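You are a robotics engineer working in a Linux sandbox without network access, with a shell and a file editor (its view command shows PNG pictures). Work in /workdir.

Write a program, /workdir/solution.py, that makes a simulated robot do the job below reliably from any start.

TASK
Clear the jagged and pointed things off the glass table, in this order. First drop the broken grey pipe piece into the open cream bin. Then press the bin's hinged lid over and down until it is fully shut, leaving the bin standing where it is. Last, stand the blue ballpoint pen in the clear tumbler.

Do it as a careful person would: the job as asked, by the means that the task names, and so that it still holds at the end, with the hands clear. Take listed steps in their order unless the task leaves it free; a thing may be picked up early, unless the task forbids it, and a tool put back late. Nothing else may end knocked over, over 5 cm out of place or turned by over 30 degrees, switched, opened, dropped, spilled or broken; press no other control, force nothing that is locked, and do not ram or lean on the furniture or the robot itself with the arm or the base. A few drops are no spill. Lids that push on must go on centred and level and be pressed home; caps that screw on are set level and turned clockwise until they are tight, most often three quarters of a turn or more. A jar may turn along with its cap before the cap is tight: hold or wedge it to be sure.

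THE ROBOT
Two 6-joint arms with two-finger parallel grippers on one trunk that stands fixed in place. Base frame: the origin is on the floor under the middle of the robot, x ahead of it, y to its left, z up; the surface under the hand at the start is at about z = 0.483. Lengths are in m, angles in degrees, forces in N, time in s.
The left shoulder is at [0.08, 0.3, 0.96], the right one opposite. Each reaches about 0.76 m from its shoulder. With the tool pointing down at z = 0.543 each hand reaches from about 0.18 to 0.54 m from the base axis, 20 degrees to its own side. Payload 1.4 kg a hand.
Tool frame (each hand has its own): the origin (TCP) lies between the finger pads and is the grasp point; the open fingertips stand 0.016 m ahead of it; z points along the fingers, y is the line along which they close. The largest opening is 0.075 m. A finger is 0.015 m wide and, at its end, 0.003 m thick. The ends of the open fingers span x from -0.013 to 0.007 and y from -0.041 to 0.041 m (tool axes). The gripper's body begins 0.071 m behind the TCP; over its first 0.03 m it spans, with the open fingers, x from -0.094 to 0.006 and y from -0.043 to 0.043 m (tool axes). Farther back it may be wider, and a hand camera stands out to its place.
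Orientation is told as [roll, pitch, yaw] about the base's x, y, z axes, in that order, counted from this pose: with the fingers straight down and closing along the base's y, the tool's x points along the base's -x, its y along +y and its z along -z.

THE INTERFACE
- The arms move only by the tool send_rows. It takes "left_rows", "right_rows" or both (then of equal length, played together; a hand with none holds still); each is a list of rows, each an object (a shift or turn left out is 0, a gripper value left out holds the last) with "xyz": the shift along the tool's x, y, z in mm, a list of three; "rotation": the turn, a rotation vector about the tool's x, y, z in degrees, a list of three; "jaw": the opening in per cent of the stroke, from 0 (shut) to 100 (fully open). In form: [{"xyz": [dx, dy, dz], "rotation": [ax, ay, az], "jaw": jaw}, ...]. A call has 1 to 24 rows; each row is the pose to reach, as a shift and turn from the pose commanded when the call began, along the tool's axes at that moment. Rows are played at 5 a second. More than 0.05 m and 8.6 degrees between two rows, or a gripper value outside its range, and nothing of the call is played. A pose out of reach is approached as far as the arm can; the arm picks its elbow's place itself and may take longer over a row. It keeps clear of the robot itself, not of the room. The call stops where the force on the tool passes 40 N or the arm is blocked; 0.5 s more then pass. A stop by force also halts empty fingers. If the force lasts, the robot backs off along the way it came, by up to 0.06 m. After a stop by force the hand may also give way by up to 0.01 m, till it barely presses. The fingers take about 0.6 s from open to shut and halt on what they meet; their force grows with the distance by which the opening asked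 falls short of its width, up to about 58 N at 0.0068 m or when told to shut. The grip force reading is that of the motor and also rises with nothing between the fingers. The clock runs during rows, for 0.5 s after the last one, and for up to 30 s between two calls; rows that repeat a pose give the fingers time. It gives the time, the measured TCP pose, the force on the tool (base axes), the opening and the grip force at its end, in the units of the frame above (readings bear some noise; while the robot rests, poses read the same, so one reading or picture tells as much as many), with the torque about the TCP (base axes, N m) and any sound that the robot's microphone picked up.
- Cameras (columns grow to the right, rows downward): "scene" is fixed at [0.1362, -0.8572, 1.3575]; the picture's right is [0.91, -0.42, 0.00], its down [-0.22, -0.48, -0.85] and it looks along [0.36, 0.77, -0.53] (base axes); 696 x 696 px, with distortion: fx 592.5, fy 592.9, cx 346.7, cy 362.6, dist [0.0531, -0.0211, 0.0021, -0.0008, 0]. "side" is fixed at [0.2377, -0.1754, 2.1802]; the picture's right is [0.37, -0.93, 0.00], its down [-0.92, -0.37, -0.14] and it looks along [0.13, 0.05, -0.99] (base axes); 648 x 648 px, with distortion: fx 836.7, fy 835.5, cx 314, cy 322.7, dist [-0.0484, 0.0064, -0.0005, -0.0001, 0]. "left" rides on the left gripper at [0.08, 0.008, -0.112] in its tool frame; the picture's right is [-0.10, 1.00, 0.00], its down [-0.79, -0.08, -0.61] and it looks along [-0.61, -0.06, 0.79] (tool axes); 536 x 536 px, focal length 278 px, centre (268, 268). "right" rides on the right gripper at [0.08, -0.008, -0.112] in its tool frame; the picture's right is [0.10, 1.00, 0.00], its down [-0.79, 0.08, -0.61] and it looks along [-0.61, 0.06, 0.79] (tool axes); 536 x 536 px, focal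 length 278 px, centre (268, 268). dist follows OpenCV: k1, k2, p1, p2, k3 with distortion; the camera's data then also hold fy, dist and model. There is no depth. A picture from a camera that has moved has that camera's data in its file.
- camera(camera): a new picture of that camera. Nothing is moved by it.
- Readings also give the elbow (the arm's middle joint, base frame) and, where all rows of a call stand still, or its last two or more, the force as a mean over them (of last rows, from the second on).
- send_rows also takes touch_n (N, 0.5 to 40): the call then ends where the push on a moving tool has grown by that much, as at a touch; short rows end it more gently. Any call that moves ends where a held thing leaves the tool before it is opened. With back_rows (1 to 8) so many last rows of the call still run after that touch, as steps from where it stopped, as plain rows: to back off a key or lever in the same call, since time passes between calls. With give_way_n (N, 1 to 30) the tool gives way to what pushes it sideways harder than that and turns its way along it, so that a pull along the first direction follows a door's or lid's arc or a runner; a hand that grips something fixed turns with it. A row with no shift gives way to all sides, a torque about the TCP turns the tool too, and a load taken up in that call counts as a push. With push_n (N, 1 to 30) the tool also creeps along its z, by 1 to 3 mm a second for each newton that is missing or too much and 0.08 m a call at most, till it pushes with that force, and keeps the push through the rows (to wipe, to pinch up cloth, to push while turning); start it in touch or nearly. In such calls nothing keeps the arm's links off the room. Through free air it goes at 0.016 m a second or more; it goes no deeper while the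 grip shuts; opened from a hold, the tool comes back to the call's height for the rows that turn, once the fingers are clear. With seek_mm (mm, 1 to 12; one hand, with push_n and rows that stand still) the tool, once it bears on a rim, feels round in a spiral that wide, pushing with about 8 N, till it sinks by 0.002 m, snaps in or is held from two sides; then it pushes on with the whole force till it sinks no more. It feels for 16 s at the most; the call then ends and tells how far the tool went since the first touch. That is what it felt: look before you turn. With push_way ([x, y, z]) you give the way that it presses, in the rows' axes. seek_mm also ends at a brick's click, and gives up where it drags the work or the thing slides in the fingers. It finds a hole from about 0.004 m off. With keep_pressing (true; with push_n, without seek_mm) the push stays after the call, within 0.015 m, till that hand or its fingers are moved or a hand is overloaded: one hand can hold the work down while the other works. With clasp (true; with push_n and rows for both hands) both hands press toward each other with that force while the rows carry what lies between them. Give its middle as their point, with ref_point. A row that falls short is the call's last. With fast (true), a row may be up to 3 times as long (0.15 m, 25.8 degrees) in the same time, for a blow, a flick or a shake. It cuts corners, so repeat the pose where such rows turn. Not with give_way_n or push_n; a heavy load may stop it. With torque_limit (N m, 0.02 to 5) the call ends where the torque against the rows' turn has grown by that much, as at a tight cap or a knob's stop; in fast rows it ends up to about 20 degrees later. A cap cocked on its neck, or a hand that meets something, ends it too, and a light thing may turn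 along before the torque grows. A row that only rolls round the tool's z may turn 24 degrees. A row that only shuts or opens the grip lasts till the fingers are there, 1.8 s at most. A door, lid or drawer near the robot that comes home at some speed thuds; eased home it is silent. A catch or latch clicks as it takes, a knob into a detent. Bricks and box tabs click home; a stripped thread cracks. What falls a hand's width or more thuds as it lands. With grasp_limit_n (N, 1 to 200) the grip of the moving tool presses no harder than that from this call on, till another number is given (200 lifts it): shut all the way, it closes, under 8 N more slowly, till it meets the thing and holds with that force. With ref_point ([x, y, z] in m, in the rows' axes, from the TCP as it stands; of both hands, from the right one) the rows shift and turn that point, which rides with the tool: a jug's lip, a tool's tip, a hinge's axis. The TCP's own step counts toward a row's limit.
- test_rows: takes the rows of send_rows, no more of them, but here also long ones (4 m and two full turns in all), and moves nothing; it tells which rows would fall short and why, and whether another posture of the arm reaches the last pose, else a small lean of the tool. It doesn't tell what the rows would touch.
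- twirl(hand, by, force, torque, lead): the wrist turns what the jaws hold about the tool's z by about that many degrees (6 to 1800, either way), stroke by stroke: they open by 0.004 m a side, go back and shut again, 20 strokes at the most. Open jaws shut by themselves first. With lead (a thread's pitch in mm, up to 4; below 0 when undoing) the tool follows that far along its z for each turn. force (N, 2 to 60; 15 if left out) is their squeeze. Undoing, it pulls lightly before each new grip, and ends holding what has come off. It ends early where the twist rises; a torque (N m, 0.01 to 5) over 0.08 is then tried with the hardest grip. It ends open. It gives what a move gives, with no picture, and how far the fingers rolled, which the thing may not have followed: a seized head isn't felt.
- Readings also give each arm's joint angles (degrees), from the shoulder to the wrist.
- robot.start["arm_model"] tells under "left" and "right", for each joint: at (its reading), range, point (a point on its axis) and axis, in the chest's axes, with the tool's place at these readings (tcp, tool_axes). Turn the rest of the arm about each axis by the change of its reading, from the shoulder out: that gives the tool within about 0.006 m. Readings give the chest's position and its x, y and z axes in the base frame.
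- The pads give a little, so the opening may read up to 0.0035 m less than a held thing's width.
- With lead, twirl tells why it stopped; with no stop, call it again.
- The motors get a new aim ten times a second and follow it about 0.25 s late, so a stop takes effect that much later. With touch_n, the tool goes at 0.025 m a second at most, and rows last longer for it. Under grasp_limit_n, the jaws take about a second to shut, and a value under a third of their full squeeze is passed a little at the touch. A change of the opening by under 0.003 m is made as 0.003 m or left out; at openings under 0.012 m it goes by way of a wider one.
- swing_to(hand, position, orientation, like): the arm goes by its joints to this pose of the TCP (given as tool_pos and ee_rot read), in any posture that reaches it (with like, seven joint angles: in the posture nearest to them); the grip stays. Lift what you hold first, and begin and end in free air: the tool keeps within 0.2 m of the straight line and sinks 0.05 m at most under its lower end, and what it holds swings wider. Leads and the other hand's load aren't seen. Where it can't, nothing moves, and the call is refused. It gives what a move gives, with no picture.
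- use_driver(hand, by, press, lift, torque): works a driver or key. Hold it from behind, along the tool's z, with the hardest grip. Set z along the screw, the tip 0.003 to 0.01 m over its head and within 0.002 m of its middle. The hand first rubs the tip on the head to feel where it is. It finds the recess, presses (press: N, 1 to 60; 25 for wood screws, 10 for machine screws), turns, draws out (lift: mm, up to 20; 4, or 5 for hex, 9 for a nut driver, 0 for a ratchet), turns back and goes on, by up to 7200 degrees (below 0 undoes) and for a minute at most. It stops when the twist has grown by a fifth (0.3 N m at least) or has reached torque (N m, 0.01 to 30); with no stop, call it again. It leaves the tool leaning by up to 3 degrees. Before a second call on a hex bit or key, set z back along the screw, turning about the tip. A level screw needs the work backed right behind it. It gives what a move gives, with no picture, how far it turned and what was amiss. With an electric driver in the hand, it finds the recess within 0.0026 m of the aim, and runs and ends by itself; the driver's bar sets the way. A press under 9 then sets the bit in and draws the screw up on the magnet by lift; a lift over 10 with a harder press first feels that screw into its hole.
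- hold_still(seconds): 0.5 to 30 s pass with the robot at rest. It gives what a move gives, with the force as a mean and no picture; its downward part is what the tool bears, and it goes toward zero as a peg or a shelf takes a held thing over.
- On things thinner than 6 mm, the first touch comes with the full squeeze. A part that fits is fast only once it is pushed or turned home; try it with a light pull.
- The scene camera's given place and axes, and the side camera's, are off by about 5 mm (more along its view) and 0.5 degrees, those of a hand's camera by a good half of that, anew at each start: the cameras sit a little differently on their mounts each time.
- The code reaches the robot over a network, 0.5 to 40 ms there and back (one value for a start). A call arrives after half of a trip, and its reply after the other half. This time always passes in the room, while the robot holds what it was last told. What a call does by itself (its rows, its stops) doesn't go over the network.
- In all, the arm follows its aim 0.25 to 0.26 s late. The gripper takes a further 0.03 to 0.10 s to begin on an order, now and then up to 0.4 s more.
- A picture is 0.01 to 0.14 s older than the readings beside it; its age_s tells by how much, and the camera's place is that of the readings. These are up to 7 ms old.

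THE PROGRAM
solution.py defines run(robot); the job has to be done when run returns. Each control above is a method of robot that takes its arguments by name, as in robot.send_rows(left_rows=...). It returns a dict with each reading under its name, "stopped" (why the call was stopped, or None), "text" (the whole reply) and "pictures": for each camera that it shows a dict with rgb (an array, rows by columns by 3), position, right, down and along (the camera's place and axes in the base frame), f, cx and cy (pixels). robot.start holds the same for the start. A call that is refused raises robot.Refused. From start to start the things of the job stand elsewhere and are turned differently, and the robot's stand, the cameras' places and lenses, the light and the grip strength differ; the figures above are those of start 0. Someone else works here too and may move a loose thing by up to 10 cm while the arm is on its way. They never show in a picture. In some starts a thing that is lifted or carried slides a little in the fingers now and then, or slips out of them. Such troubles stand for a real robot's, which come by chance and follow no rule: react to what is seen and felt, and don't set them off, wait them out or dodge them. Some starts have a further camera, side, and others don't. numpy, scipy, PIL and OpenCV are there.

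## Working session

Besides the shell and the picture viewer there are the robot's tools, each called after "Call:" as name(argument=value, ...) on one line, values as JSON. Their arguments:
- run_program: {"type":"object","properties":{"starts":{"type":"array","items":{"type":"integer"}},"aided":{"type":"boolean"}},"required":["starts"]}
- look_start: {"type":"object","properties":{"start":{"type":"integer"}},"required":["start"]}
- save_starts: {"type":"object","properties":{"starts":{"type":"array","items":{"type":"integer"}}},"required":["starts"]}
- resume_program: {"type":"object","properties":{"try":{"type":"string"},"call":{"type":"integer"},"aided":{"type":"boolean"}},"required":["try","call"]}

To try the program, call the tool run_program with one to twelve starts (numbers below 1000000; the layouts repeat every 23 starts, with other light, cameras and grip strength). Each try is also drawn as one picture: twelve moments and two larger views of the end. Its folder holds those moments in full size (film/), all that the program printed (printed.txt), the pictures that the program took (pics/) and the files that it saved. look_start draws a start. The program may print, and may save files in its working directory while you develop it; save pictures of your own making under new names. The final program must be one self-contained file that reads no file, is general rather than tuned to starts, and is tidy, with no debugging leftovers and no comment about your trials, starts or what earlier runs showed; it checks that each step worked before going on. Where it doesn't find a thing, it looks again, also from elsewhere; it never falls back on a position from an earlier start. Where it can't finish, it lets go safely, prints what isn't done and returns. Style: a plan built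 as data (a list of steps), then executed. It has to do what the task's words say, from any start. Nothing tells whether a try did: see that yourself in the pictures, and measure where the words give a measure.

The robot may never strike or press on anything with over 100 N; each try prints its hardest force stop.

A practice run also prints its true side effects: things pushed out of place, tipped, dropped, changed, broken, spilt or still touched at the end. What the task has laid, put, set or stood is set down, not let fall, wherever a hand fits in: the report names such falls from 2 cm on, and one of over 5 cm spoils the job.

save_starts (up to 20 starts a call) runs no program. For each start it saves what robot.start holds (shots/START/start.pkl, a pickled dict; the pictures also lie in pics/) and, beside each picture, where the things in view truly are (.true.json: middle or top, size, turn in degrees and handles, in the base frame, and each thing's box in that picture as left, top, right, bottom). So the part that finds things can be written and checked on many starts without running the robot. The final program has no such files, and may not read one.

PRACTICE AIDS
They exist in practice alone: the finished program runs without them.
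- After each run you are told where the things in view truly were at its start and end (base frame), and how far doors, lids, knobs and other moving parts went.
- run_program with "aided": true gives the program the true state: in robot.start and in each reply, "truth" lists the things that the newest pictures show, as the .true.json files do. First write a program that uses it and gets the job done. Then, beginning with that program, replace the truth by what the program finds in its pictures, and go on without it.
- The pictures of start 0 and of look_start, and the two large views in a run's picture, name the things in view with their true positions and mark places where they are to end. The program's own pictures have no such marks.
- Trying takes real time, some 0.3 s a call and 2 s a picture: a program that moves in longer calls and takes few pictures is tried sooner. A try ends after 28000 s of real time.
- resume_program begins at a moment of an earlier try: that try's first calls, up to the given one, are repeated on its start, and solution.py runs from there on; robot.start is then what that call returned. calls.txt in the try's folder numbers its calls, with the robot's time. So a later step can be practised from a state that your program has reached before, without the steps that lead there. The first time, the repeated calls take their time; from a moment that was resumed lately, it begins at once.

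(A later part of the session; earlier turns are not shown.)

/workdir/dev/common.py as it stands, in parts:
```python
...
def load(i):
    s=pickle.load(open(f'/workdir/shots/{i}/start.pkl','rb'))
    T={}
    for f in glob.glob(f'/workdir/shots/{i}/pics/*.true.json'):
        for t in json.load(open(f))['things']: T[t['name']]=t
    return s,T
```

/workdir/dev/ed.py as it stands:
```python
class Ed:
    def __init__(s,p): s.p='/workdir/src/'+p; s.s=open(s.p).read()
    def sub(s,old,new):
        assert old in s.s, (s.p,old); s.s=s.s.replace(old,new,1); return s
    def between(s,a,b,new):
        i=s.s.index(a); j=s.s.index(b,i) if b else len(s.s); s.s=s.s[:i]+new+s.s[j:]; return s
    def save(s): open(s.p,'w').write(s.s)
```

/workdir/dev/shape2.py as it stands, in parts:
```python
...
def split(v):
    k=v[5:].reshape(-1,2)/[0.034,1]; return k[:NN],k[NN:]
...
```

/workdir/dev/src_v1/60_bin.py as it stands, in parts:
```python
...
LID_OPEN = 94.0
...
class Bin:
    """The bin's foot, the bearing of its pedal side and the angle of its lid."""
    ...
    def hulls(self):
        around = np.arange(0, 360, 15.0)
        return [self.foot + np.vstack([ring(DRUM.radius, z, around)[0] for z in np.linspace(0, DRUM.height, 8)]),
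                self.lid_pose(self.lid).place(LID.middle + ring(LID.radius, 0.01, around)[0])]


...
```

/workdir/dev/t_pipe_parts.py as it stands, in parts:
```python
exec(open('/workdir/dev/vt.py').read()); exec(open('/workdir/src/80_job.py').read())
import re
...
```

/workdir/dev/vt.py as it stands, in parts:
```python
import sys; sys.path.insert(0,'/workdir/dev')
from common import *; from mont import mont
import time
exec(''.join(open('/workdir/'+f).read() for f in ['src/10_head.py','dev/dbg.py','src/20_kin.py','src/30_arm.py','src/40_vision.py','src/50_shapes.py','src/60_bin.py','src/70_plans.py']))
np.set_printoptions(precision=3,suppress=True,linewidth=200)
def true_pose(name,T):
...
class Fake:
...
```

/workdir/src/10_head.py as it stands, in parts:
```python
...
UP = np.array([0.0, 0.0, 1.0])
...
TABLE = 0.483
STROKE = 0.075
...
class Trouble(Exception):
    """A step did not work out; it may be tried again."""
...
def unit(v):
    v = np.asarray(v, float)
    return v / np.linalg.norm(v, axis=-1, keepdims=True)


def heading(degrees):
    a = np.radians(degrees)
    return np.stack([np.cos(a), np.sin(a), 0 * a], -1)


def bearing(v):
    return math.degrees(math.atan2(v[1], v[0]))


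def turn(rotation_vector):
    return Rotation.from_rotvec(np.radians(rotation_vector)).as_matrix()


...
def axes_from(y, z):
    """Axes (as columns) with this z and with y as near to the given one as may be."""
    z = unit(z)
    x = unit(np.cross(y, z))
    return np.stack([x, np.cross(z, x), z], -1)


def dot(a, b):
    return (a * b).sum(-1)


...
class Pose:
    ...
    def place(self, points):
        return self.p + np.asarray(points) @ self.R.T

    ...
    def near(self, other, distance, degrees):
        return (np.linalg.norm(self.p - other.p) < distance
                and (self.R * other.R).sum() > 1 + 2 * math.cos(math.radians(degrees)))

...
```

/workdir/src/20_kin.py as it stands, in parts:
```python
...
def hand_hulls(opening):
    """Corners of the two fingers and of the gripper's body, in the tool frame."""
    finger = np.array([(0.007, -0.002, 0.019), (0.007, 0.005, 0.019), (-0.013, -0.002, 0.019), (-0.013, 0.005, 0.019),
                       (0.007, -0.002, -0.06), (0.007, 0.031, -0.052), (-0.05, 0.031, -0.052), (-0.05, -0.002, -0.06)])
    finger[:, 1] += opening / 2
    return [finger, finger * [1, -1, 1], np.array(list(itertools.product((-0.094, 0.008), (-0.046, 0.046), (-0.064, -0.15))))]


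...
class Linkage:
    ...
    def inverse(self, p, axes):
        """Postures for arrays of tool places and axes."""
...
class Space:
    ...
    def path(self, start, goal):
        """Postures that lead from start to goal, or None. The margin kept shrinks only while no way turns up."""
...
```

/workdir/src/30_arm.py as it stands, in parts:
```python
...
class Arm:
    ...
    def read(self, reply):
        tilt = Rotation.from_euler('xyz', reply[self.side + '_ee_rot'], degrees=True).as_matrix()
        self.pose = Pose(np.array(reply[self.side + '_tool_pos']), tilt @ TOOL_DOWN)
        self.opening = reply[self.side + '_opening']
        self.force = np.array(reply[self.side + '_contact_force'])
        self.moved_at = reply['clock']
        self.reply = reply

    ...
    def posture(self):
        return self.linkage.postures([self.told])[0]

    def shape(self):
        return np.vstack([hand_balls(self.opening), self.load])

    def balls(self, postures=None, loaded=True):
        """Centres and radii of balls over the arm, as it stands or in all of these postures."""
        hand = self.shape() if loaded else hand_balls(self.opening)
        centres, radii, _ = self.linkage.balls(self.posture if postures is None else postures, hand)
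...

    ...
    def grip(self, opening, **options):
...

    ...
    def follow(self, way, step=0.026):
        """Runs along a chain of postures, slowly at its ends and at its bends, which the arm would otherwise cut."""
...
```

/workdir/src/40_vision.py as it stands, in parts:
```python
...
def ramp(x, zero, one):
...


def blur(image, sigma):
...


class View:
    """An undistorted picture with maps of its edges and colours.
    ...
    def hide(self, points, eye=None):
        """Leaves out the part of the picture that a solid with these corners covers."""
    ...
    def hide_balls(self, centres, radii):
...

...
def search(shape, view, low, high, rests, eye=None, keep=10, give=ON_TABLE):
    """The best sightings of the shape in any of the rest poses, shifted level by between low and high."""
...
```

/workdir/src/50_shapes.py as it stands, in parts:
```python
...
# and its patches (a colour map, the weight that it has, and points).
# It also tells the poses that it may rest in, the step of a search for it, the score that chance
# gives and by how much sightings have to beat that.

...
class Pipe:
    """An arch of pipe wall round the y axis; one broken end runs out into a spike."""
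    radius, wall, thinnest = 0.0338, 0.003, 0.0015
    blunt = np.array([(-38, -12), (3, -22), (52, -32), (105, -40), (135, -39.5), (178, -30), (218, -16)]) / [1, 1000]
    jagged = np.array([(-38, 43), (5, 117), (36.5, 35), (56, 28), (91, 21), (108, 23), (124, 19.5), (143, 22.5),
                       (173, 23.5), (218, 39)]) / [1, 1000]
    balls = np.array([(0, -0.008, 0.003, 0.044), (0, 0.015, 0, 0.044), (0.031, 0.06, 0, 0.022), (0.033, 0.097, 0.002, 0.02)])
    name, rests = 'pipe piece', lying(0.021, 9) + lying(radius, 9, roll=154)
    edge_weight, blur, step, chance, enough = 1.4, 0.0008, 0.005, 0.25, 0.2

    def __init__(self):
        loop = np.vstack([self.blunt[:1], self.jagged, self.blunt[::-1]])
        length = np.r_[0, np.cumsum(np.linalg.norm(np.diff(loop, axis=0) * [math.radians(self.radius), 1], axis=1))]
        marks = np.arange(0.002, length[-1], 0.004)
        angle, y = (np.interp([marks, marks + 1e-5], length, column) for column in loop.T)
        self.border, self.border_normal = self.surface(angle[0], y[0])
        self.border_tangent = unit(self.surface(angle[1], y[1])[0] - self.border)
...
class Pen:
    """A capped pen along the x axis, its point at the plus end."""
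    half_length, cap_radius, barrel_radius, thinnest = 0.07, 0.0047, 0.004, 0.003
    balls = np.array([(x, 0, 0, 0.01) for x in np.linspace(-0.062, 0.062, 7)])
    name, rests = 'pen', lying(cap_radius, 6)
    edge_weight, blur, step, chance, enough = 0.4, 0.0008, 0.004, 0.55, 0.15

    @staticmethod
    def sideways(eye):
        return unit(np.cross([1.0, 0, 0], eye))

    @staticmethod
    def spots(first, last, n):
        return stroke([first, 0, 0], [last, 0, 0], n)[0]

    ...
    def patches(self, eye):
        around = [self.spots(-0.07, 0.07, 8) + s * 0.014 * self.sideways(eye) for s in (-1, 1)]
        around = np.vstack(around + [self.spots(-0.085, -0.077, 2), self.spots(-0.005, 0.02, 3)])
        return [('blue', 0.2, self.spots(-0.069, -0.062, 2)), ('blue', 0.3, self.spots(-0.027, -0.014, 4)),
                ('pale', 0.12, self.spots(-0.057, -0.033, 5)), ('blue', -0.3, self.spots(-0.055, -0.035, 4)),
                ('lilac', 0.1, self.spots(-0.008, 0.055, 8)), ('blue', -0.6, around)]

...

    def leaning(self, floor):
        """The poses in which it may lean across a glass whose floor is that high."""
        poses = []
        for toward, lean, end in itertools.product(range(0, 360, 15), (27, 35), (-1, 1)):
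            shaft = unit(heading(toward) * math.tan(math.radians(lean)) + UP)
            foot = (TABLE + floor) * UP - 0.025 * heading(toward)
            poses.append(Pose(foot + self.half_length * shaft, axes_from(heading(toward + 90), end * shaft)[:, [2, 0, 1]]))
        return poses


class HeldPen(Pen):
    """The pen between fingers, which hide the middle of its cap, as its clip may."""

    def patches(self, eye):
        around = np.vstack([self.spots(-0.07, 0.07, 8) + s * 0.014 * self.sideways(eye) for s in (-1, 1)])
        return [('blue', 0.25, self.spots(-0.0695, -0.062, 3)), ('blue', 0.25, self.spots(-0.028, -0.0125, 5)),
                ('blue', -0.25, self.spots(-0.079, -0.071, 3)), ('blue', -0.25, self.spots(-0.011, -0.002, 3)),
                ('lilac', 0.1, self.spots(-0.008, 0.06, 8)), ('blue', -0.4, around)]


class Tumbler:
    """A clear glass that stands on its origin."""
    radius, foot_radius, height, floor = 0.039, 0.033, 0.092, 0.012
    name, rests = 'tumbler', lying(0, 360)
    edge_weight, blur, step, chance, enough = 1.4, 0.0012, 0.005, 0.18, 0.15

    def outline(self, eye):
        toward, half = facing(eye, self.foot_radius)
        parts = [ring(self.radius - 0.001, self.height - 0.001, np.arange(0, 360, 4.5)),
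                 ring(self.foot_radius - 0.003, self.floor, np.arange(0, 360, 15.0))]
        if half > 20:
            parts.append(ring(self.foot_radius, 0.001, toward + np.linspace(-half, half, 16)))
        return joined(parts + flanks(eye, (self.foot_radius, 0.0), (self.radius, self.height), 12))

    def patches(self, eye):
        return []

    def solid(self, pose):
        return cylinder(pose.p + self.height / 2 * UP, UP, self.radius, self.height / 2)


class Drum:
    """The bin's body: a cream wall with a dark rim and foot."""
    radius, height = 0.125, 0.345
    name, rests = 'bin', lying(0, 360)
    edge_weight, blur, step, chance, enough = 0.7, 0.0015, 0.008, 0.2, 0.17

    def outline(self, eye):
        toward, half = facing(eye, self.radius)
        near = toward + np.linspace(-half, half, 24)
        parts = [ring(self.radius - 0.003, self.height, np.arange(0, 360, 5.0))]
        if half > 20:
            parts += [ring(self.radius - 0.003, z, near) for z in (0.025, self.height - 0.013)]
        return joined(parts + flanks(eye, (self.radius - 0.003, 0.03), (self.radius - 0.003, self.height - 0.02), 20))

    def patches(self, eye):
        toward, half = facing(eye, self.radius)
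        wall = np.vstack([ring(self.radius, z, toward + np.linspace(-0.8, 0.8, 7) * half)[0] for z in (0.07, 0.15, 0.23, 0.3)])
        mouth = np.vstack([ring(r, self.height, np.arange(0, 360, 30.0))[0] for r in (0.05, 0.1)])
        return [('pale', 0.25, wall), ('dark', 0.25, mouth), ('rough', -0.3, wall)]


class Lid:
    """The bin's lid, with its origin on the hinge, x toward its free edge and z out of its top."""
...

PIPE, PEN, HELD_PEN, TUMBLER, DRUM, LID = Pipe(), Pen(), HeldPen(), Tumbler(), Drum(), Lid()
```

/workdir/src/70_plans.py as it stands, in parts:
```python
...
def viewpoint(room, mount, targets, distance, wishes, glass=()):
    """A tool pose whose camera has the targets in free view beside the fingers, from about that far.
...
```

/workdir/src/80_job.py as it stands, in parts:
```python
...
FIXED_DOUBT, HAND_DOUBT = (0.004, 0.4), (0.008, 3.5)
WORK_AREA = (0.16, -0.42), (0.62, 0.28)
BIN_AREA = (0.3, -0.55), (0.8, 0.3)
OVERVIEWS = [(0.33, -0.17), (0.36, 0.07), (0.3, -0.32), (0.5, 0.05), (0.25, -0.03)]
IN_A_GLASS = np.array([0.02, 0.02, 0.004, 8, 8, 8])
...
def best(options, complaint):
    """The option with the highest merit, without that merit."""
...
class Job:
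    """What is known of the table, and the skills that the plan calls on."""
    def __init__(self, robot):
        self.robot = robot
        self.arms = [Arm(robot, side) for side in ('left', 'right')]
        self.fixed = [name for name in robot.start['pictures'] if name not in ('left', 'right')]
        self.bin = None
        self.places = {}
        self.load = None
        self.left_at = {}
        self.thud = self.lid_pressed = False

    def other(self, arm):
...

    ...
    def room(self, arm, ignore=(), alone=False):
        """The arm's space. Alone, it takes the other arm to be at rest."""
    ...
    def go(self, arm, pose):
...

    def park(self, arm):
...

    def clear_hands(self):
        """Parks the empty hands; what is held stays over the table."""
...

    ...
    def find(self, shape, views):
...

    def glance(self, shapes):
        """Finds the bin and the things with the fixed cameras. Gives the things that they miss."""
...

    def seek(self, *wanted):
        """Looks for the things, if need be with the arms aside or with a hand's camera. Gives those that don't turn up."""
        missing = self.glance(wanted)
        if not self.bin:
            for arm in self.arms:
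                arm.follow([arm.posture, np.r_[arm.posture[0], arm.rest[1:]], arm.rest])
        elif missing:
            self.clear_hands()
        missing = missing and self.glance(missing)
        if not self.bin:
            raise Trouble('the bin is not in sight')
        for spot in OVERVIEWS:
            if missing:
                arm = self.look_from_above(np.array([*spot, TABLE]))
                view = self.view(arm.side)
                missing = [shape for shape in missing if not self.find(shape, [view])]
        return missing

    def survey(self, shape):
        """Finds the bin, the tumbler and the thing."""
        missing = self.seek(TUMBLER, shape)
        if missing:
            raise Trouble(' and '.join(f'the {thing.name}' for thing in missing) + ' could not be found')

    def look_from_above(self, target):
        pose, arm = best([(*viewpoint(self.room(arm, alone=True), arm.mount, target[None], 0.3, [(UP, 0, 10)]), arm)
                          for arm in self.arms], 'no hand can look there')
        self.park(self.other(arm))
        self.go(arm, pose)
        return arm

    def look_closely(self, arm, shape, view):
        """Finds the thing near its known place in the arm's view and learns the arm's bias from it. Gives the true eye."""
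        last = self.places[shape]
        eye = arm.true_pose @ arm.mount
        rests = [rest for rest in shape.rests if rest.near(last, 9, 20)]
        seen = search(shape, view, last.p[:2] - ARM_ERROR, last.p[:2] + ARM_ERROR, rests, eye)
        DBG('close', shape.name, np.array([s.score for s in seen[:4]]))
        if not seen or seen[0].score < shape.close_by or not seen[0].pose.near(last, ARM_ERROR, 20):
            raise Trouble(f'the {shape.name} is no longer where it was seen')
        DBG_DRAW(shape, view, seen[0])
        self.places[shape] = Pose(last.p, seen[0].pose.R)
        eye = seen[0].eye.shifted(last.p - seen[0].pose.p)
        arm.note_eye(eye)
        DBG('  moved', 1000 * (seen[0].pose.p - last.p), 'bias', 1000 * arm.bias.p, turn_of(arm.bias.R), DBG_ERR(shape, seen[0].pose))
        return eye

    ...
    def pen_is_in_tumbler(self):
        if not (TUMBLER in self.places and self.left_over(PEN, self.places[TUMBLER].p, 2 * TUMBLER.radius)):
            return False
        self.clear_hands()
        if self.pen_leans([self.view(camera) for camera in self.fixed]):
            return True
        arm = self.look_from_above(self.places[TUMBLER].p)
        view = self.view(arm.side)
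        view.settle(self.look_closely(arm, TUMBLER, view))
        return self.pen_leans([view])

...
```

```bash
cd /workdir; cat > dev/t_rough.py <<'E'
import os; os.environ['OMP_NUM_THREADS']='1'; os.environ['OPENBLAS_NUM_THREADS']='1'
exec(open('/workdir/dev/vt.py').read()); exec(open('/workdir/src/80_job.py').read())
cv2.setNumThreads(1)
from multiprocessing import Pool
def pic(path):
    d=json.load(open(path+'.json')); d['rgb']=cv2.imread(path+'.png')[...,::-1]; return d
def variant(v,k):
    v.stacks={}
    if k=='old': v.maps['rough']=ramp(blur(v.steep, 1.0), 1.0 * v.faint, 4 * v.faint); return
    sg,lo,hi=k
    fine=np.sqrt(sum(dot(h,h) for h in (g-blur(g,sg) for g in v.slope)))
    v.maps['rough']=ramp(blur(fine,1.0),lo*v.faint,hi*v.faint)
VARS=['old',(1.5,0.7,2.5),(1.0,0.5,2.0)]
up=Pose(np.array([0.278,-0.079,0.517]),turn(46*UP)@turn([0,154,0]))
items=[(i,None,None) for i in sorted(int(os.path.basename(d)) for d in glob.glob('shots/*'))[::2]]
items+=[(10,[f'runs/015_start10/pics/{n}' for n in ns],up) for ns in (('044_scene','045_side'),('037_right',),('052_right',),('067_right',))]
def one(it):
    i,files,tp=it
    s,T=load(i); job=Job(Fake(s)); b=true_pose('bin',T); B=Bin(b.p,bearing(b.R[:,0]),LID_OPEN)
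    views=[]
    for name,p in ([(f.split('_')[-1],pic(f)) for f in files] if files else [(c,s['pictures'][c]) for c in ('scene','side')]):
        fixed=name in ('scene','side'); v=View(p,FIXED_DOUBT if fixed else HAND_DOUBT)
        for a in job.arms:
            if fixed: v.hide_balls(*a.balls(a.rest if files else None))
            elif a.side==name:
                for c in hand_hulls(0.04): v.hide((v.eye@a.mount.inverse()).place(c))
        if fixed:
            for c in B.hulls(): v.hide(c)
        views.append(v)
    tp=tp or true_pose('pipe',T); out={}
    for k in VARS:
        out[k]=[]
        for v in views:
            variant(v,k)
            f=search(PIPE,v,*WORK_AREA,PIPE.rests)
            ok=[x.pose.near(tp,0.04,15) for x in f]
            out[k].append((max([x.score for x,o in zip(f,ok) if o]+[0]),max([x.score for x,o in zip(f,ok) if not o and not x.pose.near(tp,0.06,180)]+[-1]),max([x.score for x,o in zip(f,ok) if not o and x.pose.near(tp,0.06,180)]+[-1])))
    return out
if __name__=='__main__':
    with Pool(2) as p: res=p.map(one,items,1)
    for k in VARS:
        a=np.array([r[k] for it,r in zip(items,res) if not it[1]])
        print(k)
        for c,n in enumerate(('scene','side')): print(' ',n,'true',np.percentile(a[:,c,0],[5,15,25,50,75]).round(2),'false',np.percentile(a[:,c,1],[50,75,90,97,100]).round(2),'shifted',np.percentile(a[:,c,2],[90,100]).round(2), 'wrong first',((a[:,c,1]>a[:,c,0])&(a[:,c,1]>0.25)).sum())
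        print('  ',' | '.join(' '.join('%.2f/%.2f'%x[:2] for x in r[k]) for it,r in zip(items,res) if it[1]))
E
(python dev/t_rough.py > dev/rough_out.txt 2>&1 &); sleep 3; python - <<'E'
import sys; sys.path.insert(0,'/workdir/dev')
from ed import Ed
e=Ed('50_shapes.py')
e.sub("""# It also tells the poses that it may rest in, the step of a search for it, the score that chance
# gives and by how much sightings have to beat that.""","""# It also tells the poses that it may rest in, the step of a search for it, the score that chance
# gives, by how much sightings have to beat that, and the score that will do from close by.""")
e.sub("edge_weight, blur, step, chance, enough = 1.4, 0.0008, 0.005, 0.25, 0.2","edge_weight, blur, step, chance, enough, close_by = 1.4, 0.0008, 0.005, 0.25, 0.2, 0.22")
e.sub("edge_weight, blur, step, chance, enough = 0.4, 0.0008, 0.004, 0.55, 0.15","edge_weight, blur, step, chance, enough, close_by = 0.4, 0.0008, 0.004, 0.55, 0.15, 0.6")
e.sub("edge_weight, blur, step, chance, enough = 1.4, 0.0012, 0.005, 0.18, 0.15","edge_weight, blur, step, chance, enough, close_by = 1.4, 0.0012, 0.005, 0.18, 0.15, 0.23")
e.sub("""                ('pale', 0.12, self.spots(-0.057, -0.033, 5)), ('blue', -0.3, self.spots(-0.055, -0.035, 4)),
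                ('lilac', 0.1, self.spots(-0.008, 0.055, 8)), ('blue', -0.6, around)]""","""                ('pale', 0.12, self.spots(-0.057, -0.033, 5)), ('lilac', 0.1, self.spots(-0.008, 0.055, 8)),
                ('blue', -0.6, around)]""")
e.between("\n    def leaning(self, floor)","\n\nclass HeldPen","")
e.sub("""class Drum:""",'''class StoodPen(Pen):
    """The pen as it leans across the tumbler, on either end; the glass dulls it."""
    chance = 0.35

    def __init__(self):
        self.rests = []
        for toward, lean, end in itertools.product(range(0, 360, 15), (27, 35), (-1, 1)):
            shaft = unit(heading(toward) * math.tan(math.radians(lean)) + UP)
            foot = (TABLE + Tumbler.floor) * UP - 0.025 * heading(toward)
            self.rests.append(Pose(foot + self.half_length * shaft, axes_from(heading(toward + 90), end * shaft)[:, [2, 0, 1]]))


class Drum:''')
e.sub("PIPE, PEN, HELD_PEN, TUMBLER, DRUM, LID = Pipe(), Pen(), HeldPen(), Tumbler(), Drum(), Lid()","PIPE, TUMBLER, DRUM, LID = Pipe(), Tumbler(), Drum(), Lid()\nPEN, HELD_PEN, STOOD_PEN = Pen(), HeldPen(), StoodPen()")
e.save()
e=Ed('80_job.py')
e.sub("OVERVIEWS = [(0.33, -0.17), (0.36, 0.07), (0.3, -0.32), (0.5, 0.05), (0.25, -0.03)]","""OVERVIEWS = [[(0.34, -0.25), (0.34, 0.1)], [(0.46, -0.08), (0.46, 0.2)], [(0.23, -0.3), (0.23, 0.1)],
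             [(0.2, 0.12), (0.55, 0.12)], [(0.2, -0.35), (0.4, -0.35)], [(0.56, -0.08), (0.56, 0.15)]]""")
e.sub("        self.places = {}\n","        self.places, self.doubted = {}, {}\n")
e.between('    def seek(self','    def survey(self','''    def seek(self, *wanted):
        """Looks for the things, if need be with the arms aside. Gives those that don't turn up.

        A hand's camera looks over the table for those that are missing, or that seem to lie where a close look missed them.
        """
        missing = self.glance(wanted)
        if not self.bin:
            for arm in self.arms:
                arm.follow([arm.posture, np.r_[arm.posture[0], arm.rest[1:]], arm.rest])
        elif missing:
            self.clear_hands()
        missing = missing and self.glance(missing)
        if not self.bin:
            raise Trouble('the bin is not in sight')
        doubted, self.doubted = self.doubted, {}
        unsure = [s for s in wanted if s in missing or s in doubted and self.places[s].near(doubted[s], 0.02, 15)]
        for strip in OVERVIEWS:
            if unsure:
                view = self.view(self.look_from_above(strip).side)
                unsure = [shape for shape in unsure if not self.find(shape, [view])]
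        return [shape for shape in missing if shape in unsure]

''')
e.between('    def look_from_above','    def look_closely','''    def look_from_above(self, spots):
        """Brings the hand that suits best to where it has these spots of the table in view. Gives its arm."""
        targets = np.array([(x, y, TABLE) for x, y in spots])
        pose, arm = best([(*viewpoint(self.room(arm, alone=True), arm.mount, targets, 0.34, [(UP, 0, 10)]), arm)
                          for arm in self.arms], 'no hand can look there')
        self.park(self.other(arm))
        arm.grip(STROKE)
        self.go(arm, pose)
        return arm

''')
e.sub("""            raise Trouble(f'the {shape.name} is no longer where it was seen')""","""            self.doubted[shape] = last
            raise Trouble(f'the {shape.name} is no longer where it was seen')""")
e.sub("self.look_from_above(self.places[TUMBLER].p)","self.look_from_above([self.places[TUMBLER].p[:2]])")
e.save()
E
sed -n '/^class Pen/,/^class Tumbler/p' src/50_shapes.py | tail -28; for i in $(seq 54); do [ -s dev/rough_out.txt ] && break; sleep 10; done; cat dev/rough_out.txt
```

```text
        for s in (-1, 1):
            parts += [stroke(at(-0.066, s * self.cap_radius), at(-0.013, s * self.cap_radius), 12),
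                      stroke(at(-0.011, s * self.barrel_radius), at(0.055, s * self.barrel_radius), 14),
                      stroke(at(0.056, s * self.barrel_radius), at(0.07, s * 0.001), 5)]
        return joined(parts)

    def patches(self, eye):
        around = [self.spots(-0.07, 0.07, 8) + s * 0.014 * self.sideways(eye) for s in (-1, 1)]
        around = np.vstack(around + [self.spots(-0.085, -0.077, 2), self.spots(-0.005, 0.02, 3)])
        return [('blue', 0.2, self.spots(-0.069, -0.062, 2)), ('blue', 0.3, self.spots(-0.027, -0.014, 4)),
                ('pale', 0.12, self.spots(-0.057, -0.033, 5)), ('lilac', 0.1, self.spots(-0.008, 0.055, 8)),
                ('blue', -0.6, around)]

    def solid(self, pose):
        return cylinder(pose.p, pose.R[:, 0], self.cap_radius, self.half_length)


class HeldPen(Pen):
    """The pen between fingers, which hide the middle of its cap, as its clip may."""

    def patches(self, eye):
        around = np.vstack([self.spots(-0.07, 0.07, 8) + s * 0.014 * self.sideways(eye) for s in (-1, 1)])
        return [('blue', 0.25, self.spots(-0.0695, -0.062, 3)), ('blue', 0.25, self.spots(-0.028, -0.0125, 5)),
                ('blue', -0.25, self.spots(-0.079, -0.071, 3)), ('blue', -0.25, self.spots(-0.011, -0.002, 3)),
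                ('lilac', 0.1, self.spots(-0.008, 0.06, 8)), ('blue', -0.4, around)]


class Tumbler:
```

```bash
cd /workdir && cat dev/rough_out.txt; ls src dev; wc -l src/*; ps aux | grep python | head
```

```text
dev:
base0.py
bin_geo.py
build.py
common.py
dbg.py
ed.py
exp_hand.py
exp_lid.py
exp_view.py
geo.py
kin0.py
lib1.py
log.sh
m1.jpg
mk.sh
mont.py
pen_out.txt
pen_res.pkl
pipe_init.pkl
pipe_items.pkl
rough_out.txt
shape.py
shape2.py
src_v1
sum.sh
survey.txt
t_held.py
t_inbin.py
t_pen.py
t_pen_plan.py
t_pipe_parts.py
t_rough.py
t_survey.py
vt.py

src:
10_head.py
20_kin.py
30_arm.py
40_vision.py
50_shapes.py
60_bin.py
70_plans.py
80_job.py
  123 src/10_head.py
  206 src/20_kin.py
  132 src/30_arm.py
  263 src/40_vision.py
  219 src/50_shapes.py
   44 src/60_bin.py
  208 src/70_plans.py
  493 src/80_job.py
 1688 total
agent     5285  0.0  0.0   4320  2676 ?        S    21:14   0:00 grep python
```

```bash
cd /workdir && cat src/10_head.py src/20_kin.py src/30_arm.py
```

```text
"""Drop the broken pipe piece in the bin, shut the bin's lid, stand the pen in the tumbler."""
import itertools
import math
from dataclasses import dataclass, replace

import cv2
import numpy as np
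from scipy import ndimage, optimize
from scipy.spatial.transform import Rotation

UP = np.array([0.0, 0.0, 1.0])
TOOL_DOWN = np.diag([-1.0, 1.0, -1.0])
TABLE = 0.483
STROKE = 0.075
FINGERTIP = 0.016


class Trouble(Exception):
    """A step did not work out; it may be tried again."""


# ---------------------------------------------------------------- geometry

def unit(v):
    v = np.asarray(v, float)
    return v / np.linalg.norm(v, axis=-1, keepdims=True)


def heading(degrees):
    a = np.radians(degrees)
    return np.stack([np.cos(a), np.sin(a), 0 * a], -1)


def bearing(v):
    return math.degrees(math.atan2(v[1], v[0]))


def turn(rotation_vector):
    return Rotation.from_rotvec(np.radians(rotation_vector)).as_matrix()


def turn_of(matrix):
    return np.degrees(Rotation.from_matrix(matrix).as_rotvec())


def axes_from(y, z):
    """Axes (as columns) with this z and with y as near to the given one as may be."""
    z = unit(z)
    x = unit(np.cross(y, z))
    return np.stack([x, np.cross(z, x), z], -1)


def dot(a, b):
    return (a * b).sum(-1)


def combinations(*values):
    return [g.ravel() for g in np.meshgrid(*values)]


@dataclass
class Pose:
    p: np.ndarray
    R: np.ndarray

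    def __matmul__(self, other):
        return Pose(self.p + self.R @ other.p, self.R @ other.R)

    def inverse(self):
        return Pose(-self.R.T @ self.p, self.R.T)

    def place(self, points):
        return self.p + np.asarray(points) @ self.R.T

    def shifted(self, by):
        return Pose(self.p + by, self.R)

    def backed(self, by):
        return self.shifted(-by * self.R[:, 2])

    def near(self, other, distance, degrees):
        return (np.linalg.norm(self.p - other.p) < distance
                and (self.R * other.R).sum() > 1 + 2 * math.cos(math.radians(degrees)))

    def line_to(self, goal, step, angle_step):
        """Poses from just after this one up to the goal."""
        w = turn_of(self.R.T @ goal.R)
        n = max(1, math.ceil(max(np.linalg.norm(goal.p - self.p) / step, np.linalg.norm(w) / angle_step)))
        return [Pose(self.p + (goal.p - self.p) * k / n, self.R @ turn(w * k / n)) for k in range(1, n + 1)]


def rounded_distance(*beyond):
    """Signed distance to a solid, from how far a point lies beyond each pair of its faces."""
    beyond = np.stack(beyond)
    return np.linalg.norm(np.maximum(beyond, 0), axis=0) + np.minimum(beyond.max(0), 0)


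def cylinder(centre, axis, radius, half_length):
    def distance(points):
        d = points - centre
        along = d @ axis
        across = np.sqrt(np.maximum(dot(d, d) - along ** 2, 0))
        return rounded_distance(across - radius, np.abs(along) - half_length)
    return distance


def box(centre, half_size, axes=np.eye(3)):
    def distance(points):
        return rounded_distance(*np.moveaxis(np.abs((points - centre) @ axes) - half_size, -1, 0))
    return distance


def balls(centres, radii):
    def distance(points):
        return (np.linalg.norm(points[..., None, :] - centres, axis=-1) - radii).min(-1)
    return distance


def segment_distance(points, a, b):
    t = np.clip(dot(points - a, b - a) / dot(b - a, b - a), 0, 1)
    return np.linalg.norm(points - a - t[..., None] * (b - a), axis=-1)


# ---------------------------------------------------------------- the arm's shape and paths

TRUNK = [box([0.01, 0, 0.822], [0.15, 0.435, 0.036]), cylinder([0, 0, 0.4], UP, 0.11, 0.4),
         cylinder([-0.03, 0, 1.4], UP, 0.06, 0.55)]
FINGER_BALLS = 8
TIGHTEST = 0.002


def hand_balls(opening):
    """Balls (x, y, z, radius in the tool frame) that cover the hand; the fingers' ends come first."""
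    h = opening / 2
    finger = [(0, h + 0.002, 0.010, 0.006), (-0.002, h + 0.004, -0.002, 0.009), (-0.019, h + 0.004, -0.009, 0.009),
              (-0.005, h + 0.008, -0.018, 0.013), (-0.006, h + 0.014, -0.04, 0.016), (-0.036, h + 0.007, -0.03, 0.013)]
    finger += [(x, y, z, r) for x in (-0.030, -0.056, -0.082)
               for y, z, r in ((max(h + 0.022, 0.04), -0.052, 0.017), (0.03, -0.062, 0.02))]
    body = [(-0.015, 0, -0.068, 0.022), (-0.08, 0, -0.075, 0.024), (-0.0435, 0, -0.1, 0.033),
            (-0.0435, 0, -0.135, 0.033), (0.015, 0, -0.122, 0.012), (0.045, 0, -0.12, 0.014), (0.086, 0, -0.12, 0.026)]
    return np.array([(x, s * y, z, r) for x, y, z, r in finger for s in (-1, 1)] + body)


def hand_hulls(opening):
    """Corners of the two fingers and of the gripper's body, in the tool frame."""
    finger = np.array([(0.007, -0.002, 0.019), (0.007, 0.005, 0.019), (-0.013, -0.002, 0.019), (-0.013, 0.005, 0.019),
                       (0.007, -0.002, -0.06), (0.007, 0.031, -0.052), (-0.05, 0.031, -0.052), (-0.05, -0.002, -0.06)])
    finger[:, 1] += opening / 2
    return [finger, finger * [1, -1, 1], np.array(list(itertools.product((-0.094, 0.008), (-0.046, 0.046), (-0.064, -0.15))))]


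def finger_distance(points, opening):
    """Distance of points in the tool frame from the nearer finger."""
    x, y, z = np.moveaxis(points, -1, 0)
    back, out = FINGERTIP - z, np.abs(y) - opening / 2
    return rounded_distance(np.maximum(x - 0.008, 0.6 * (-0.006 - 1.3 * back - x)), np.maximum(-out, out - 0.003 - 0.35 * back), -back)


class Linkage:
    """Closed-form kinematics of one arm. A posture is six angles: swing, shoulder, elbow, wrist pitch, yaw, roll."""

    def __init__(self, start, side):
        model = start['arm_model'][side]
        chest = np.array(start['chest position'])
        at = np.array(model['point']) + chest
        yaw_axis = np.array(model['axis'][5])
        wrist = at[5] + yaw_axis * ((at[6] - at[5]) @ yaw_axis)
        self.foot = np.array([*at[0, :2], at[1, 2]])
        self.offset = np.linalg.norm(at[1] - self.foot)
        self.upper, self.fore = np.linalg.norm(at[3] - at[1]), np.linalg.norm(at[4] - at[3])
        self.neck = np.linalg.norm(wrist - at[4])
        self.wrist = np.array(model['tool_axes']) @ (wrist - chest - model['tcp'])
        crook = model['at'][3] - math.degrees(math.acos(unit(at[3] - at[1]) @ unit(at[4] - at[3])))
        self.crook = math.radians(crook)
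        ranges = np.array(model['range'])[[0, 1, 3, 4, 5, 6]] - np.array([0, 0, crook, -crook, 90, 0])[:, None]
        self.low = np.maximum(ranges[:, 0] + 6, [-100, -70, 14, -180, -75, -180])
        self.high = np.minimum(ranges[:, 1] - 6, [100, 180, 150, 180, 75, 180])

    def forward(self, q):
        """Tool places, tool axes and the joints' places and directions, for an array of postures."""
        swing, shoulder, elbow, pitch, yaw, roll = np.radians(np.atleast_2d(q)).T[..., None]
        out = heading(np.degrees(swing[:, 0]))
        side = np.cross(UP, out)

        def leaning(angle):
            return np.sin(angle) * out + np.cos(angle) * UP

        fore = shoulder + elbow
        neck, front = leaning(fore + pitch), leaning(fore + pitch - np.pi / 2)
        s = self.foot + self.offset * out
        e = s + self.upper * leaning(shoulder)
        j = e + self.fore * leaning(fore)
        w = j + self.neck * neck
        z = np.cos(yaw) * neck + np.sin(yaw) * side
        y0 = np.cross(front, z)
        x = -np.cos(roll) * front + np.sin(roll) * y0
        axes = np.stack([x, np.cross(z, x), z], -1)
        knuckle = e + 0.06 * leaning(fore + self.crook - np.pi / 2)
        return w - axes @ self.wrist, axes, (s, e, knuckle, j, w, front)

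    def pose(self, q):
        p, axes, _ = self.forward(q)
        return Pose(p[0], axes[0])

    def inverse(self, p, axes):
        """Postures for arrays of tool places and axes."""
        p, axes = np.atleast_2d(p), np.reshape(axes, (-1, 3, 3))
        w = p + axes @ self.wrist - self.foot
        swing = np.arctan2(w[:, 1], w[:, 0])
        out = heading(np.degrees(swing))
        z = axes[:, :, 2]
        pitch = np.arctan2(dot(z, out), z[:, 2]) % (2 * np.pi)
        front = -np.cos(pitch)[:, None] * out + np.sin(pitch)[:, None] * UP
        r = dot(w, out) - self.offset - self.neck * np.sin(pitch)
        h = w[:, 2] - self.neck * np.cos(pitch)
        elbow = np.arccos(np.clip((r * r + h * h - self.upper ** 2 - self.fore ** 2) / (2 * self.upper * self.fore), -1, 1))
        shoulder = np.arctan2(r, h) - np.arctan2(self.fore * np.sin(elbow), self.upper + self.fore * np.cos(elbow))
        yaw = np.arcsin(np.clip(dot(z, np.cross(UP, out)), -1, 1))
        roll = np.arctan2(dot(axes[:, :, 1], front), -dot(axes[:, :, 0], front))
        return np.degrees(np.stack([swing, shoulder, elbow, pitch - shoulder - elbow, yaw, roll], 1))

    def postures(self, poses):
        return self.inverse(np.array([a.p for a in poses]), np.array([a.R for a in poses]))

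    def slack(self, q):
        """Degrees left to the nearest joint limit. Those of a nearly straight elbow count less: they add little reach."""
        stretch = (q[..., 2] - self.low[2]) * (np.abs(q[..., 2]) + self.low[2]) / 70
        return np.minimum(np.minimum(q - self.low, self.high - q).min(-1), stretch)

    def balls(self, q, hand):
        """Centres and radii of balls over the hand and the links, and the hand's distance from the links."""
        p, axes, (s, e, knuckle, j, w, front) = self.forward(q)
        held = p[:, None] + hand[:, :3] @ axes.transpose(0, 2, 1)
        links = [(w, 0.036), (w + 0.062 * front, 0.047), ((w + j) / 2, 0.04), (j, 0.046), (e, 0.055)]
        links += [(j + (knuckle - j) * t, 0.044) for t in (0.2, 0.4, 0.6, 0.8, 1.0)]
        links += [(e + (s - e) * t, 0.044) for t in (0.25, 0.5)]
        own = np.minimum(segment_distance(held, s[:, None], e[:, None]) - 0.04,
                         segment_distance(held, self.foot, self.foot - 0.1 * UP) - 0.055)
        own = np.minimum(own, segment_distance(held, knuckle[:, None], j[:, None]) - 0.035)
        centres = np.concatenate([held, np.stack([c for c, _ in links], 1)], 1)
        return centres, np.r_[hand[:, 3], [r for _, r in links]], (own - hand[:, 3]).min(1)


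@dataclass
class Space:
    """The room that an arm has: what stands in it, what the hand holds and the postures in which work went wrong."""
    linkage: Linkage
    solids: list
    hand: np.ndarray
    shunned: list
    free_of_table: tuple = ()

    def gaps(self, q):
        """For each posture, the arm's least distances from the table, from each solid and from itself."""
        centres, radii, own = self.linkage.balls(np.atleast_2d(q), self.hand)
        height = centres[..., 2] - TABLE
        height[:, list(self.free_of_table)] = 1.0
        distances = [height] + [solid(centres) for solid in self.solids + TRUNK]
        return np.column_stack([(distance - radii).min(1) for distance in distances] + [own + 0.005])

    def ease(self, p, axes):
        """For tracks of tool poses: how roomy each is at its tightest, joints included. Below zero it can't be run."""
        q = self.linkage.inverse(p.reshape(-1, 3), axes).reshape(len(p), -1, 6)
        slack = self.linkage.slack(q).min(1)
        ease = np.where(np.abs(np.diff(q, axis=1)).max((1, 2), initial=0) < 60, 0.002 * np.minimum(slack, 0), -1.0)
        able = np.flatnonzero(ease == 0)
        for part in np.array_split(able, len(able) * q.shape[1] // 2000 + 1):
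            room = self.gaps(q[part].reshape(-1, 6)).min(1).reshape(len(part), q.shape[1]).min(1)
            ease[part] = np.minimum(room, 0.03) * (0.3 + 0.035 * np.minimum(slack[part], 20))
        for posture in self.shunned:
            again = (np.abs(q - posture).max(2).min(1) < 15) & (ease > TIGHTEST)
            ease[again] = 0.4 * ease[again] + 0.6 * TIGHTEST
        return ease

    def path(self, start, goal):
        """Postures that lead from start to goal, or None. The margin kept shrinks only while no way turns up."""
        weight = np.array([1, 1, 1, 0.6, 0.5, 0.3])
        rng = np.random.default_rng(0)
        margins = np.interp(np.arange(1500), [250, 1200], [0.035, 0.012])
        margin, ends = margins[0], self.gaps([start, goal]) - 0.004

        def far(a, b):
            return np.linalg.norm((a - b) * weight, axis=-1)

        def free(a, b):
            q = np.linspace(a, b, int(far(a, b) / 1.2) + 2)
            need = np.minimum(*(gaps + 0.025 * margin * far(q, end)[:, None] for gaps, end in zip(ends, (start, goal))))
            return bool((self.gaps(q) >= np.minimum(need, margin)).all())

        def grow(tree, target):
            nodes, parents = tree
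            near = int(np.argmin(far(np.array(nodes), target)))
            while True:
                left = far(nodes[near], target)
                step = target if left < 12 else nodes[near] + (target - nodes[near]) * 12 / left
                if not free(nodes[near], step):
                    return near, False
                nodes.append(step)
                parents.append(near)
                near = len(nodes) - 1
                if left < 12:
                    return near, True

        def branch(tree, node):
            return [] if node is None else branch(tree, tree[1][node]) + [tree[0][node]]

        if free(start, goal):
            return [start, goal]
        trees = [([start], [None]), ([goal], [None])]
        low = np.maximum(np.minimum(start, goal) - 45, self.linkage.low)
        high = np.minimum(np.maximum(start, goal) + 45, self.linkage.high)
        for k, margin in enumerate(margins):
            a, b = trees[k % 2], trees[1 - k % 2]
            tip, _ = grow(a, rng.uniform(low, high))
            meet, met = grow(b, a[0][tip])
            if met:
                way = branch(a, tip) + branch(b, meet)[::-1][1:]
                way = way if k % 2 == 0 else way[::-1]
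                break
        else:
            return None
        for _ in range(120):
            i, j = np.sort(rng.integers(0, len(way) - 1, 2))
            a, b = (way[n] + (way[n + 1] - way[n]) * rng.random() for n in (i, j))
            if i < j and free(a, b):
                way = way[:i + 1] + [a, b] + way[j + 1:]
        return way


# ---------------------------------------------------------------- moving an arm

NO_BIAS = Pose(np.zeros(3), np.eye(3))


def eye_of(picture):
    return Pose(np.array(picture['position']), np.stack([picture[k] for k in ('right', 'down', 'along')], 1))


class Arm:
    """One arm: its last readings, the pose that it was last told, and its moves."""

    def __init__(self, robot, side):
        self.robot, self.side = robot, side
        self.linkage = Linkage(robot.start, side)
        self.load = np.zeros((0, 4))
        self.read(robot.start)
        self.told = self.pose
        self.bias = NO_BIAS
        self.way_out = None
        self.shunned = []
        self.mount = self.pose.inverse() @ eye_of(robot.start['pictures'][side])
        self.rest = np.array([50 if side == 'left' else -50, 5, 112, 58, 0, 0], float)

    def read(self, reply):
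        tilt = Rotation.from_euler('xyz', reply[self.side + '_ee_rot'], degrees=True).as_matrix()
        self.pose = Pose(np.array(reply[self.side + '_tool_pos']), tilt @ TOOL_DOWN)
        self.opening = reply[self.side + '_opening']
        self.force = np.array(reply[self.side + '_contact_force'])
        self.moved_at = reply['clock']
        self.reply = reply

    @property
    def posture(self):
        return self.linkage.postures([self.told])[0]

    def shape(self):
        return np.vstack([hand_balls(self.opening), self.load])

    def balls(self, postures=None, loaded=True):
        """Centres and radii of balls over the arm, as it stands or in all of these postures."""
        hand = self.shape() if loaded else hand_balls(self.opening)
        centres, radii, _ = self.linkage.balls(self.posture if postures is None else postures, hand)
        return centres.reshape(-1, 3), np.tile(radii, len(centres))

    def play(self, poses, jaw=None, **options):
        """Runs through the poses. Pressing shifts the robot's command, so what was told is kept near what is read."""
        for first in range(0, len(poses), 24):
            part = poses[first:first + 24]
            steps = [self.told.inverse() @ pose for pose in part]
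            rows = [{'xyz': (1000 * s.p).tolist(), 'rotation': turn_of(s.R).tolist()} for s in steps]
            if jaw is not None:
                rows = [dict(row, jaw=100 * jaw / STROKE) for row in rows]
            self.read(self.robot.send_rows(**{self.side + '_rows': rows}, **options))
            stopped = self.reply['stopped']
            self.told = self.pose if stopped or 'out of reach' in self.reply['text'] else part[-1]
            DBG('play', self.side, len(part), 'p', self.pose.p, 'err', np.round(1000 * (self.pose.p - part[-1].p), 1), np.round(turn_of(self.pose.R @ part[-1].R.T), 1), 'F', self.force, 'o', self.opening, stopped, extra(self.reply))
            if stopped:
                raise Trouble(f'the {self.side} arm stopped: {stopped}')
        if np.linalg.norm(self.pose.p - self.told.p) > 0.008:
            self.told = Pose(self.pose.p, self.told.R)

    def line(self, goal, step=0.02, **options):
        self.play(self.told.line_to(goal, step, 250 * step), **options)

    def grip(self, opening, **options):
        self.play([self.told] * 2, jaw=opening, **options)

    def press(self, way, force):
        """Creeps along the way till the tool presses with about that force."""
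        self.play([self.told] * 8, push_n=force, push_way=(self.told.R.T @ way).tolist())

    @property
    def true_pose(self):
        return Pose(self.pose.p + self.bias.p, self.bias.R @ self.pose.R)

    def note_eye(self, eye):
        """Learns from where the hand's camera truly is how the tool differs from its readings."""
        true = eye @ self.mount.inverse()
        self.bias = Pose(true.p - self.pose.p, true.R @ self.pose.R.T)

    def feel_table(self):
        """Sets the fingertips on the table. As the camera misjudged its distance, so it did that of what lies there.

        Gives how far along the table that lies beyond where it was seen.
        """
        self.press(-UP, 3)
        tool = self.true_pose
        tips = tool.place([(x, side * self.opening / 2, FINGERTIP) for x in (-0.005, 0.005) for side in (-1, 1)])
        sight = tips.mean(0) - (tool @ self.mount).p
        return (sight / sight[2] - UP) * (tips[:, 2].min() + 0.002 - TABLE)

    def reach(self, goal, within=0.003):
        """Brings the tool truly to the goal, making up for its bias and for the sag of the joints."""
        aim = Pose(goal.p - self.bias.p, self.bias.R.T @ goal.R)
        for gain in (1.0, 0.8, 0.8):
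            twist = turn(gain * turn_of(aim.R @ self.pose.R.T))
            self.line(Pose(self.told.p + gain * (aim.p - self.pose.p), twist @ self.told.R), 0.012)
            miss = np.linalg.norm(aim.p - self.pose.p)
            if miss > 0.018:
                raise Trouble(f'the {self.side} arm is held back')
            if miss < within:
                break
        DBG('reach', np.round(1000 * (self.pose.p - aim.p), 1), np.round(turn_of(self.pose.R @ aim.R.T), 1))

    def withdraw(self, goal):
        """Goes straight to the goal from where the tool may be pressing on something."""
        for _ in range(3):
            self.line(goal, 0.012)
            if self.pose.near(goal, 0.012, 10):
                return

    def follow(self, way, step=0.026):
        """Runs along a chain of postures, slowly at its ends and at its bends, which the arm would otherwise cut."""
        legs = [np.linspace(a, b, int(np.abs(b - a).max() * 4) + 1, endpoint=False) for a, b in zip(way, way[1:])]
        dense = np.vstack(legs + [way[-1]])
        p, axes, _ = self.linkage.forward(dense)
        turned = np.degrees(Rotation.from_matrix(axes[:-1].transpose(0, 2, 1) @ axes[1:]).magnitude())
        moves = np.diff(dense, axis=0)
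        cost = np.maximum.reduce([np.linalg.norm(np.diff(p, axis=0), axis=1) / step, turned / (230 * step),
                                  np.abs(moves).max(1) / (230 * step)])
        cost[1:] += 2.5 * np.linalg.norm(np.diff(unit(moves + 1e-9), axis=0), axis=1)
        total = np.r_[0, np.cumsum(cost)]
        n = math.ceil(total[-1]) + 1
        marks = (np.r_[np.arange(n - 1) + 0.5, n - 1] / max(n - 1, 1)) * total[-1] if n > 1 else total[-1:]
        picks = np.minimum(np.searchsorted(total, marks), len(dense) - 1)
        self.bias, self.way_out = NO_BIAS, None
        self.play([Pose(p[k], axes[k]) for k in picks])
        if not self.pose.near(Pose(p[-1], axes[-1]), 0.04, 15):
            raise Trouble(f'the {self.side} arm fell short')
```

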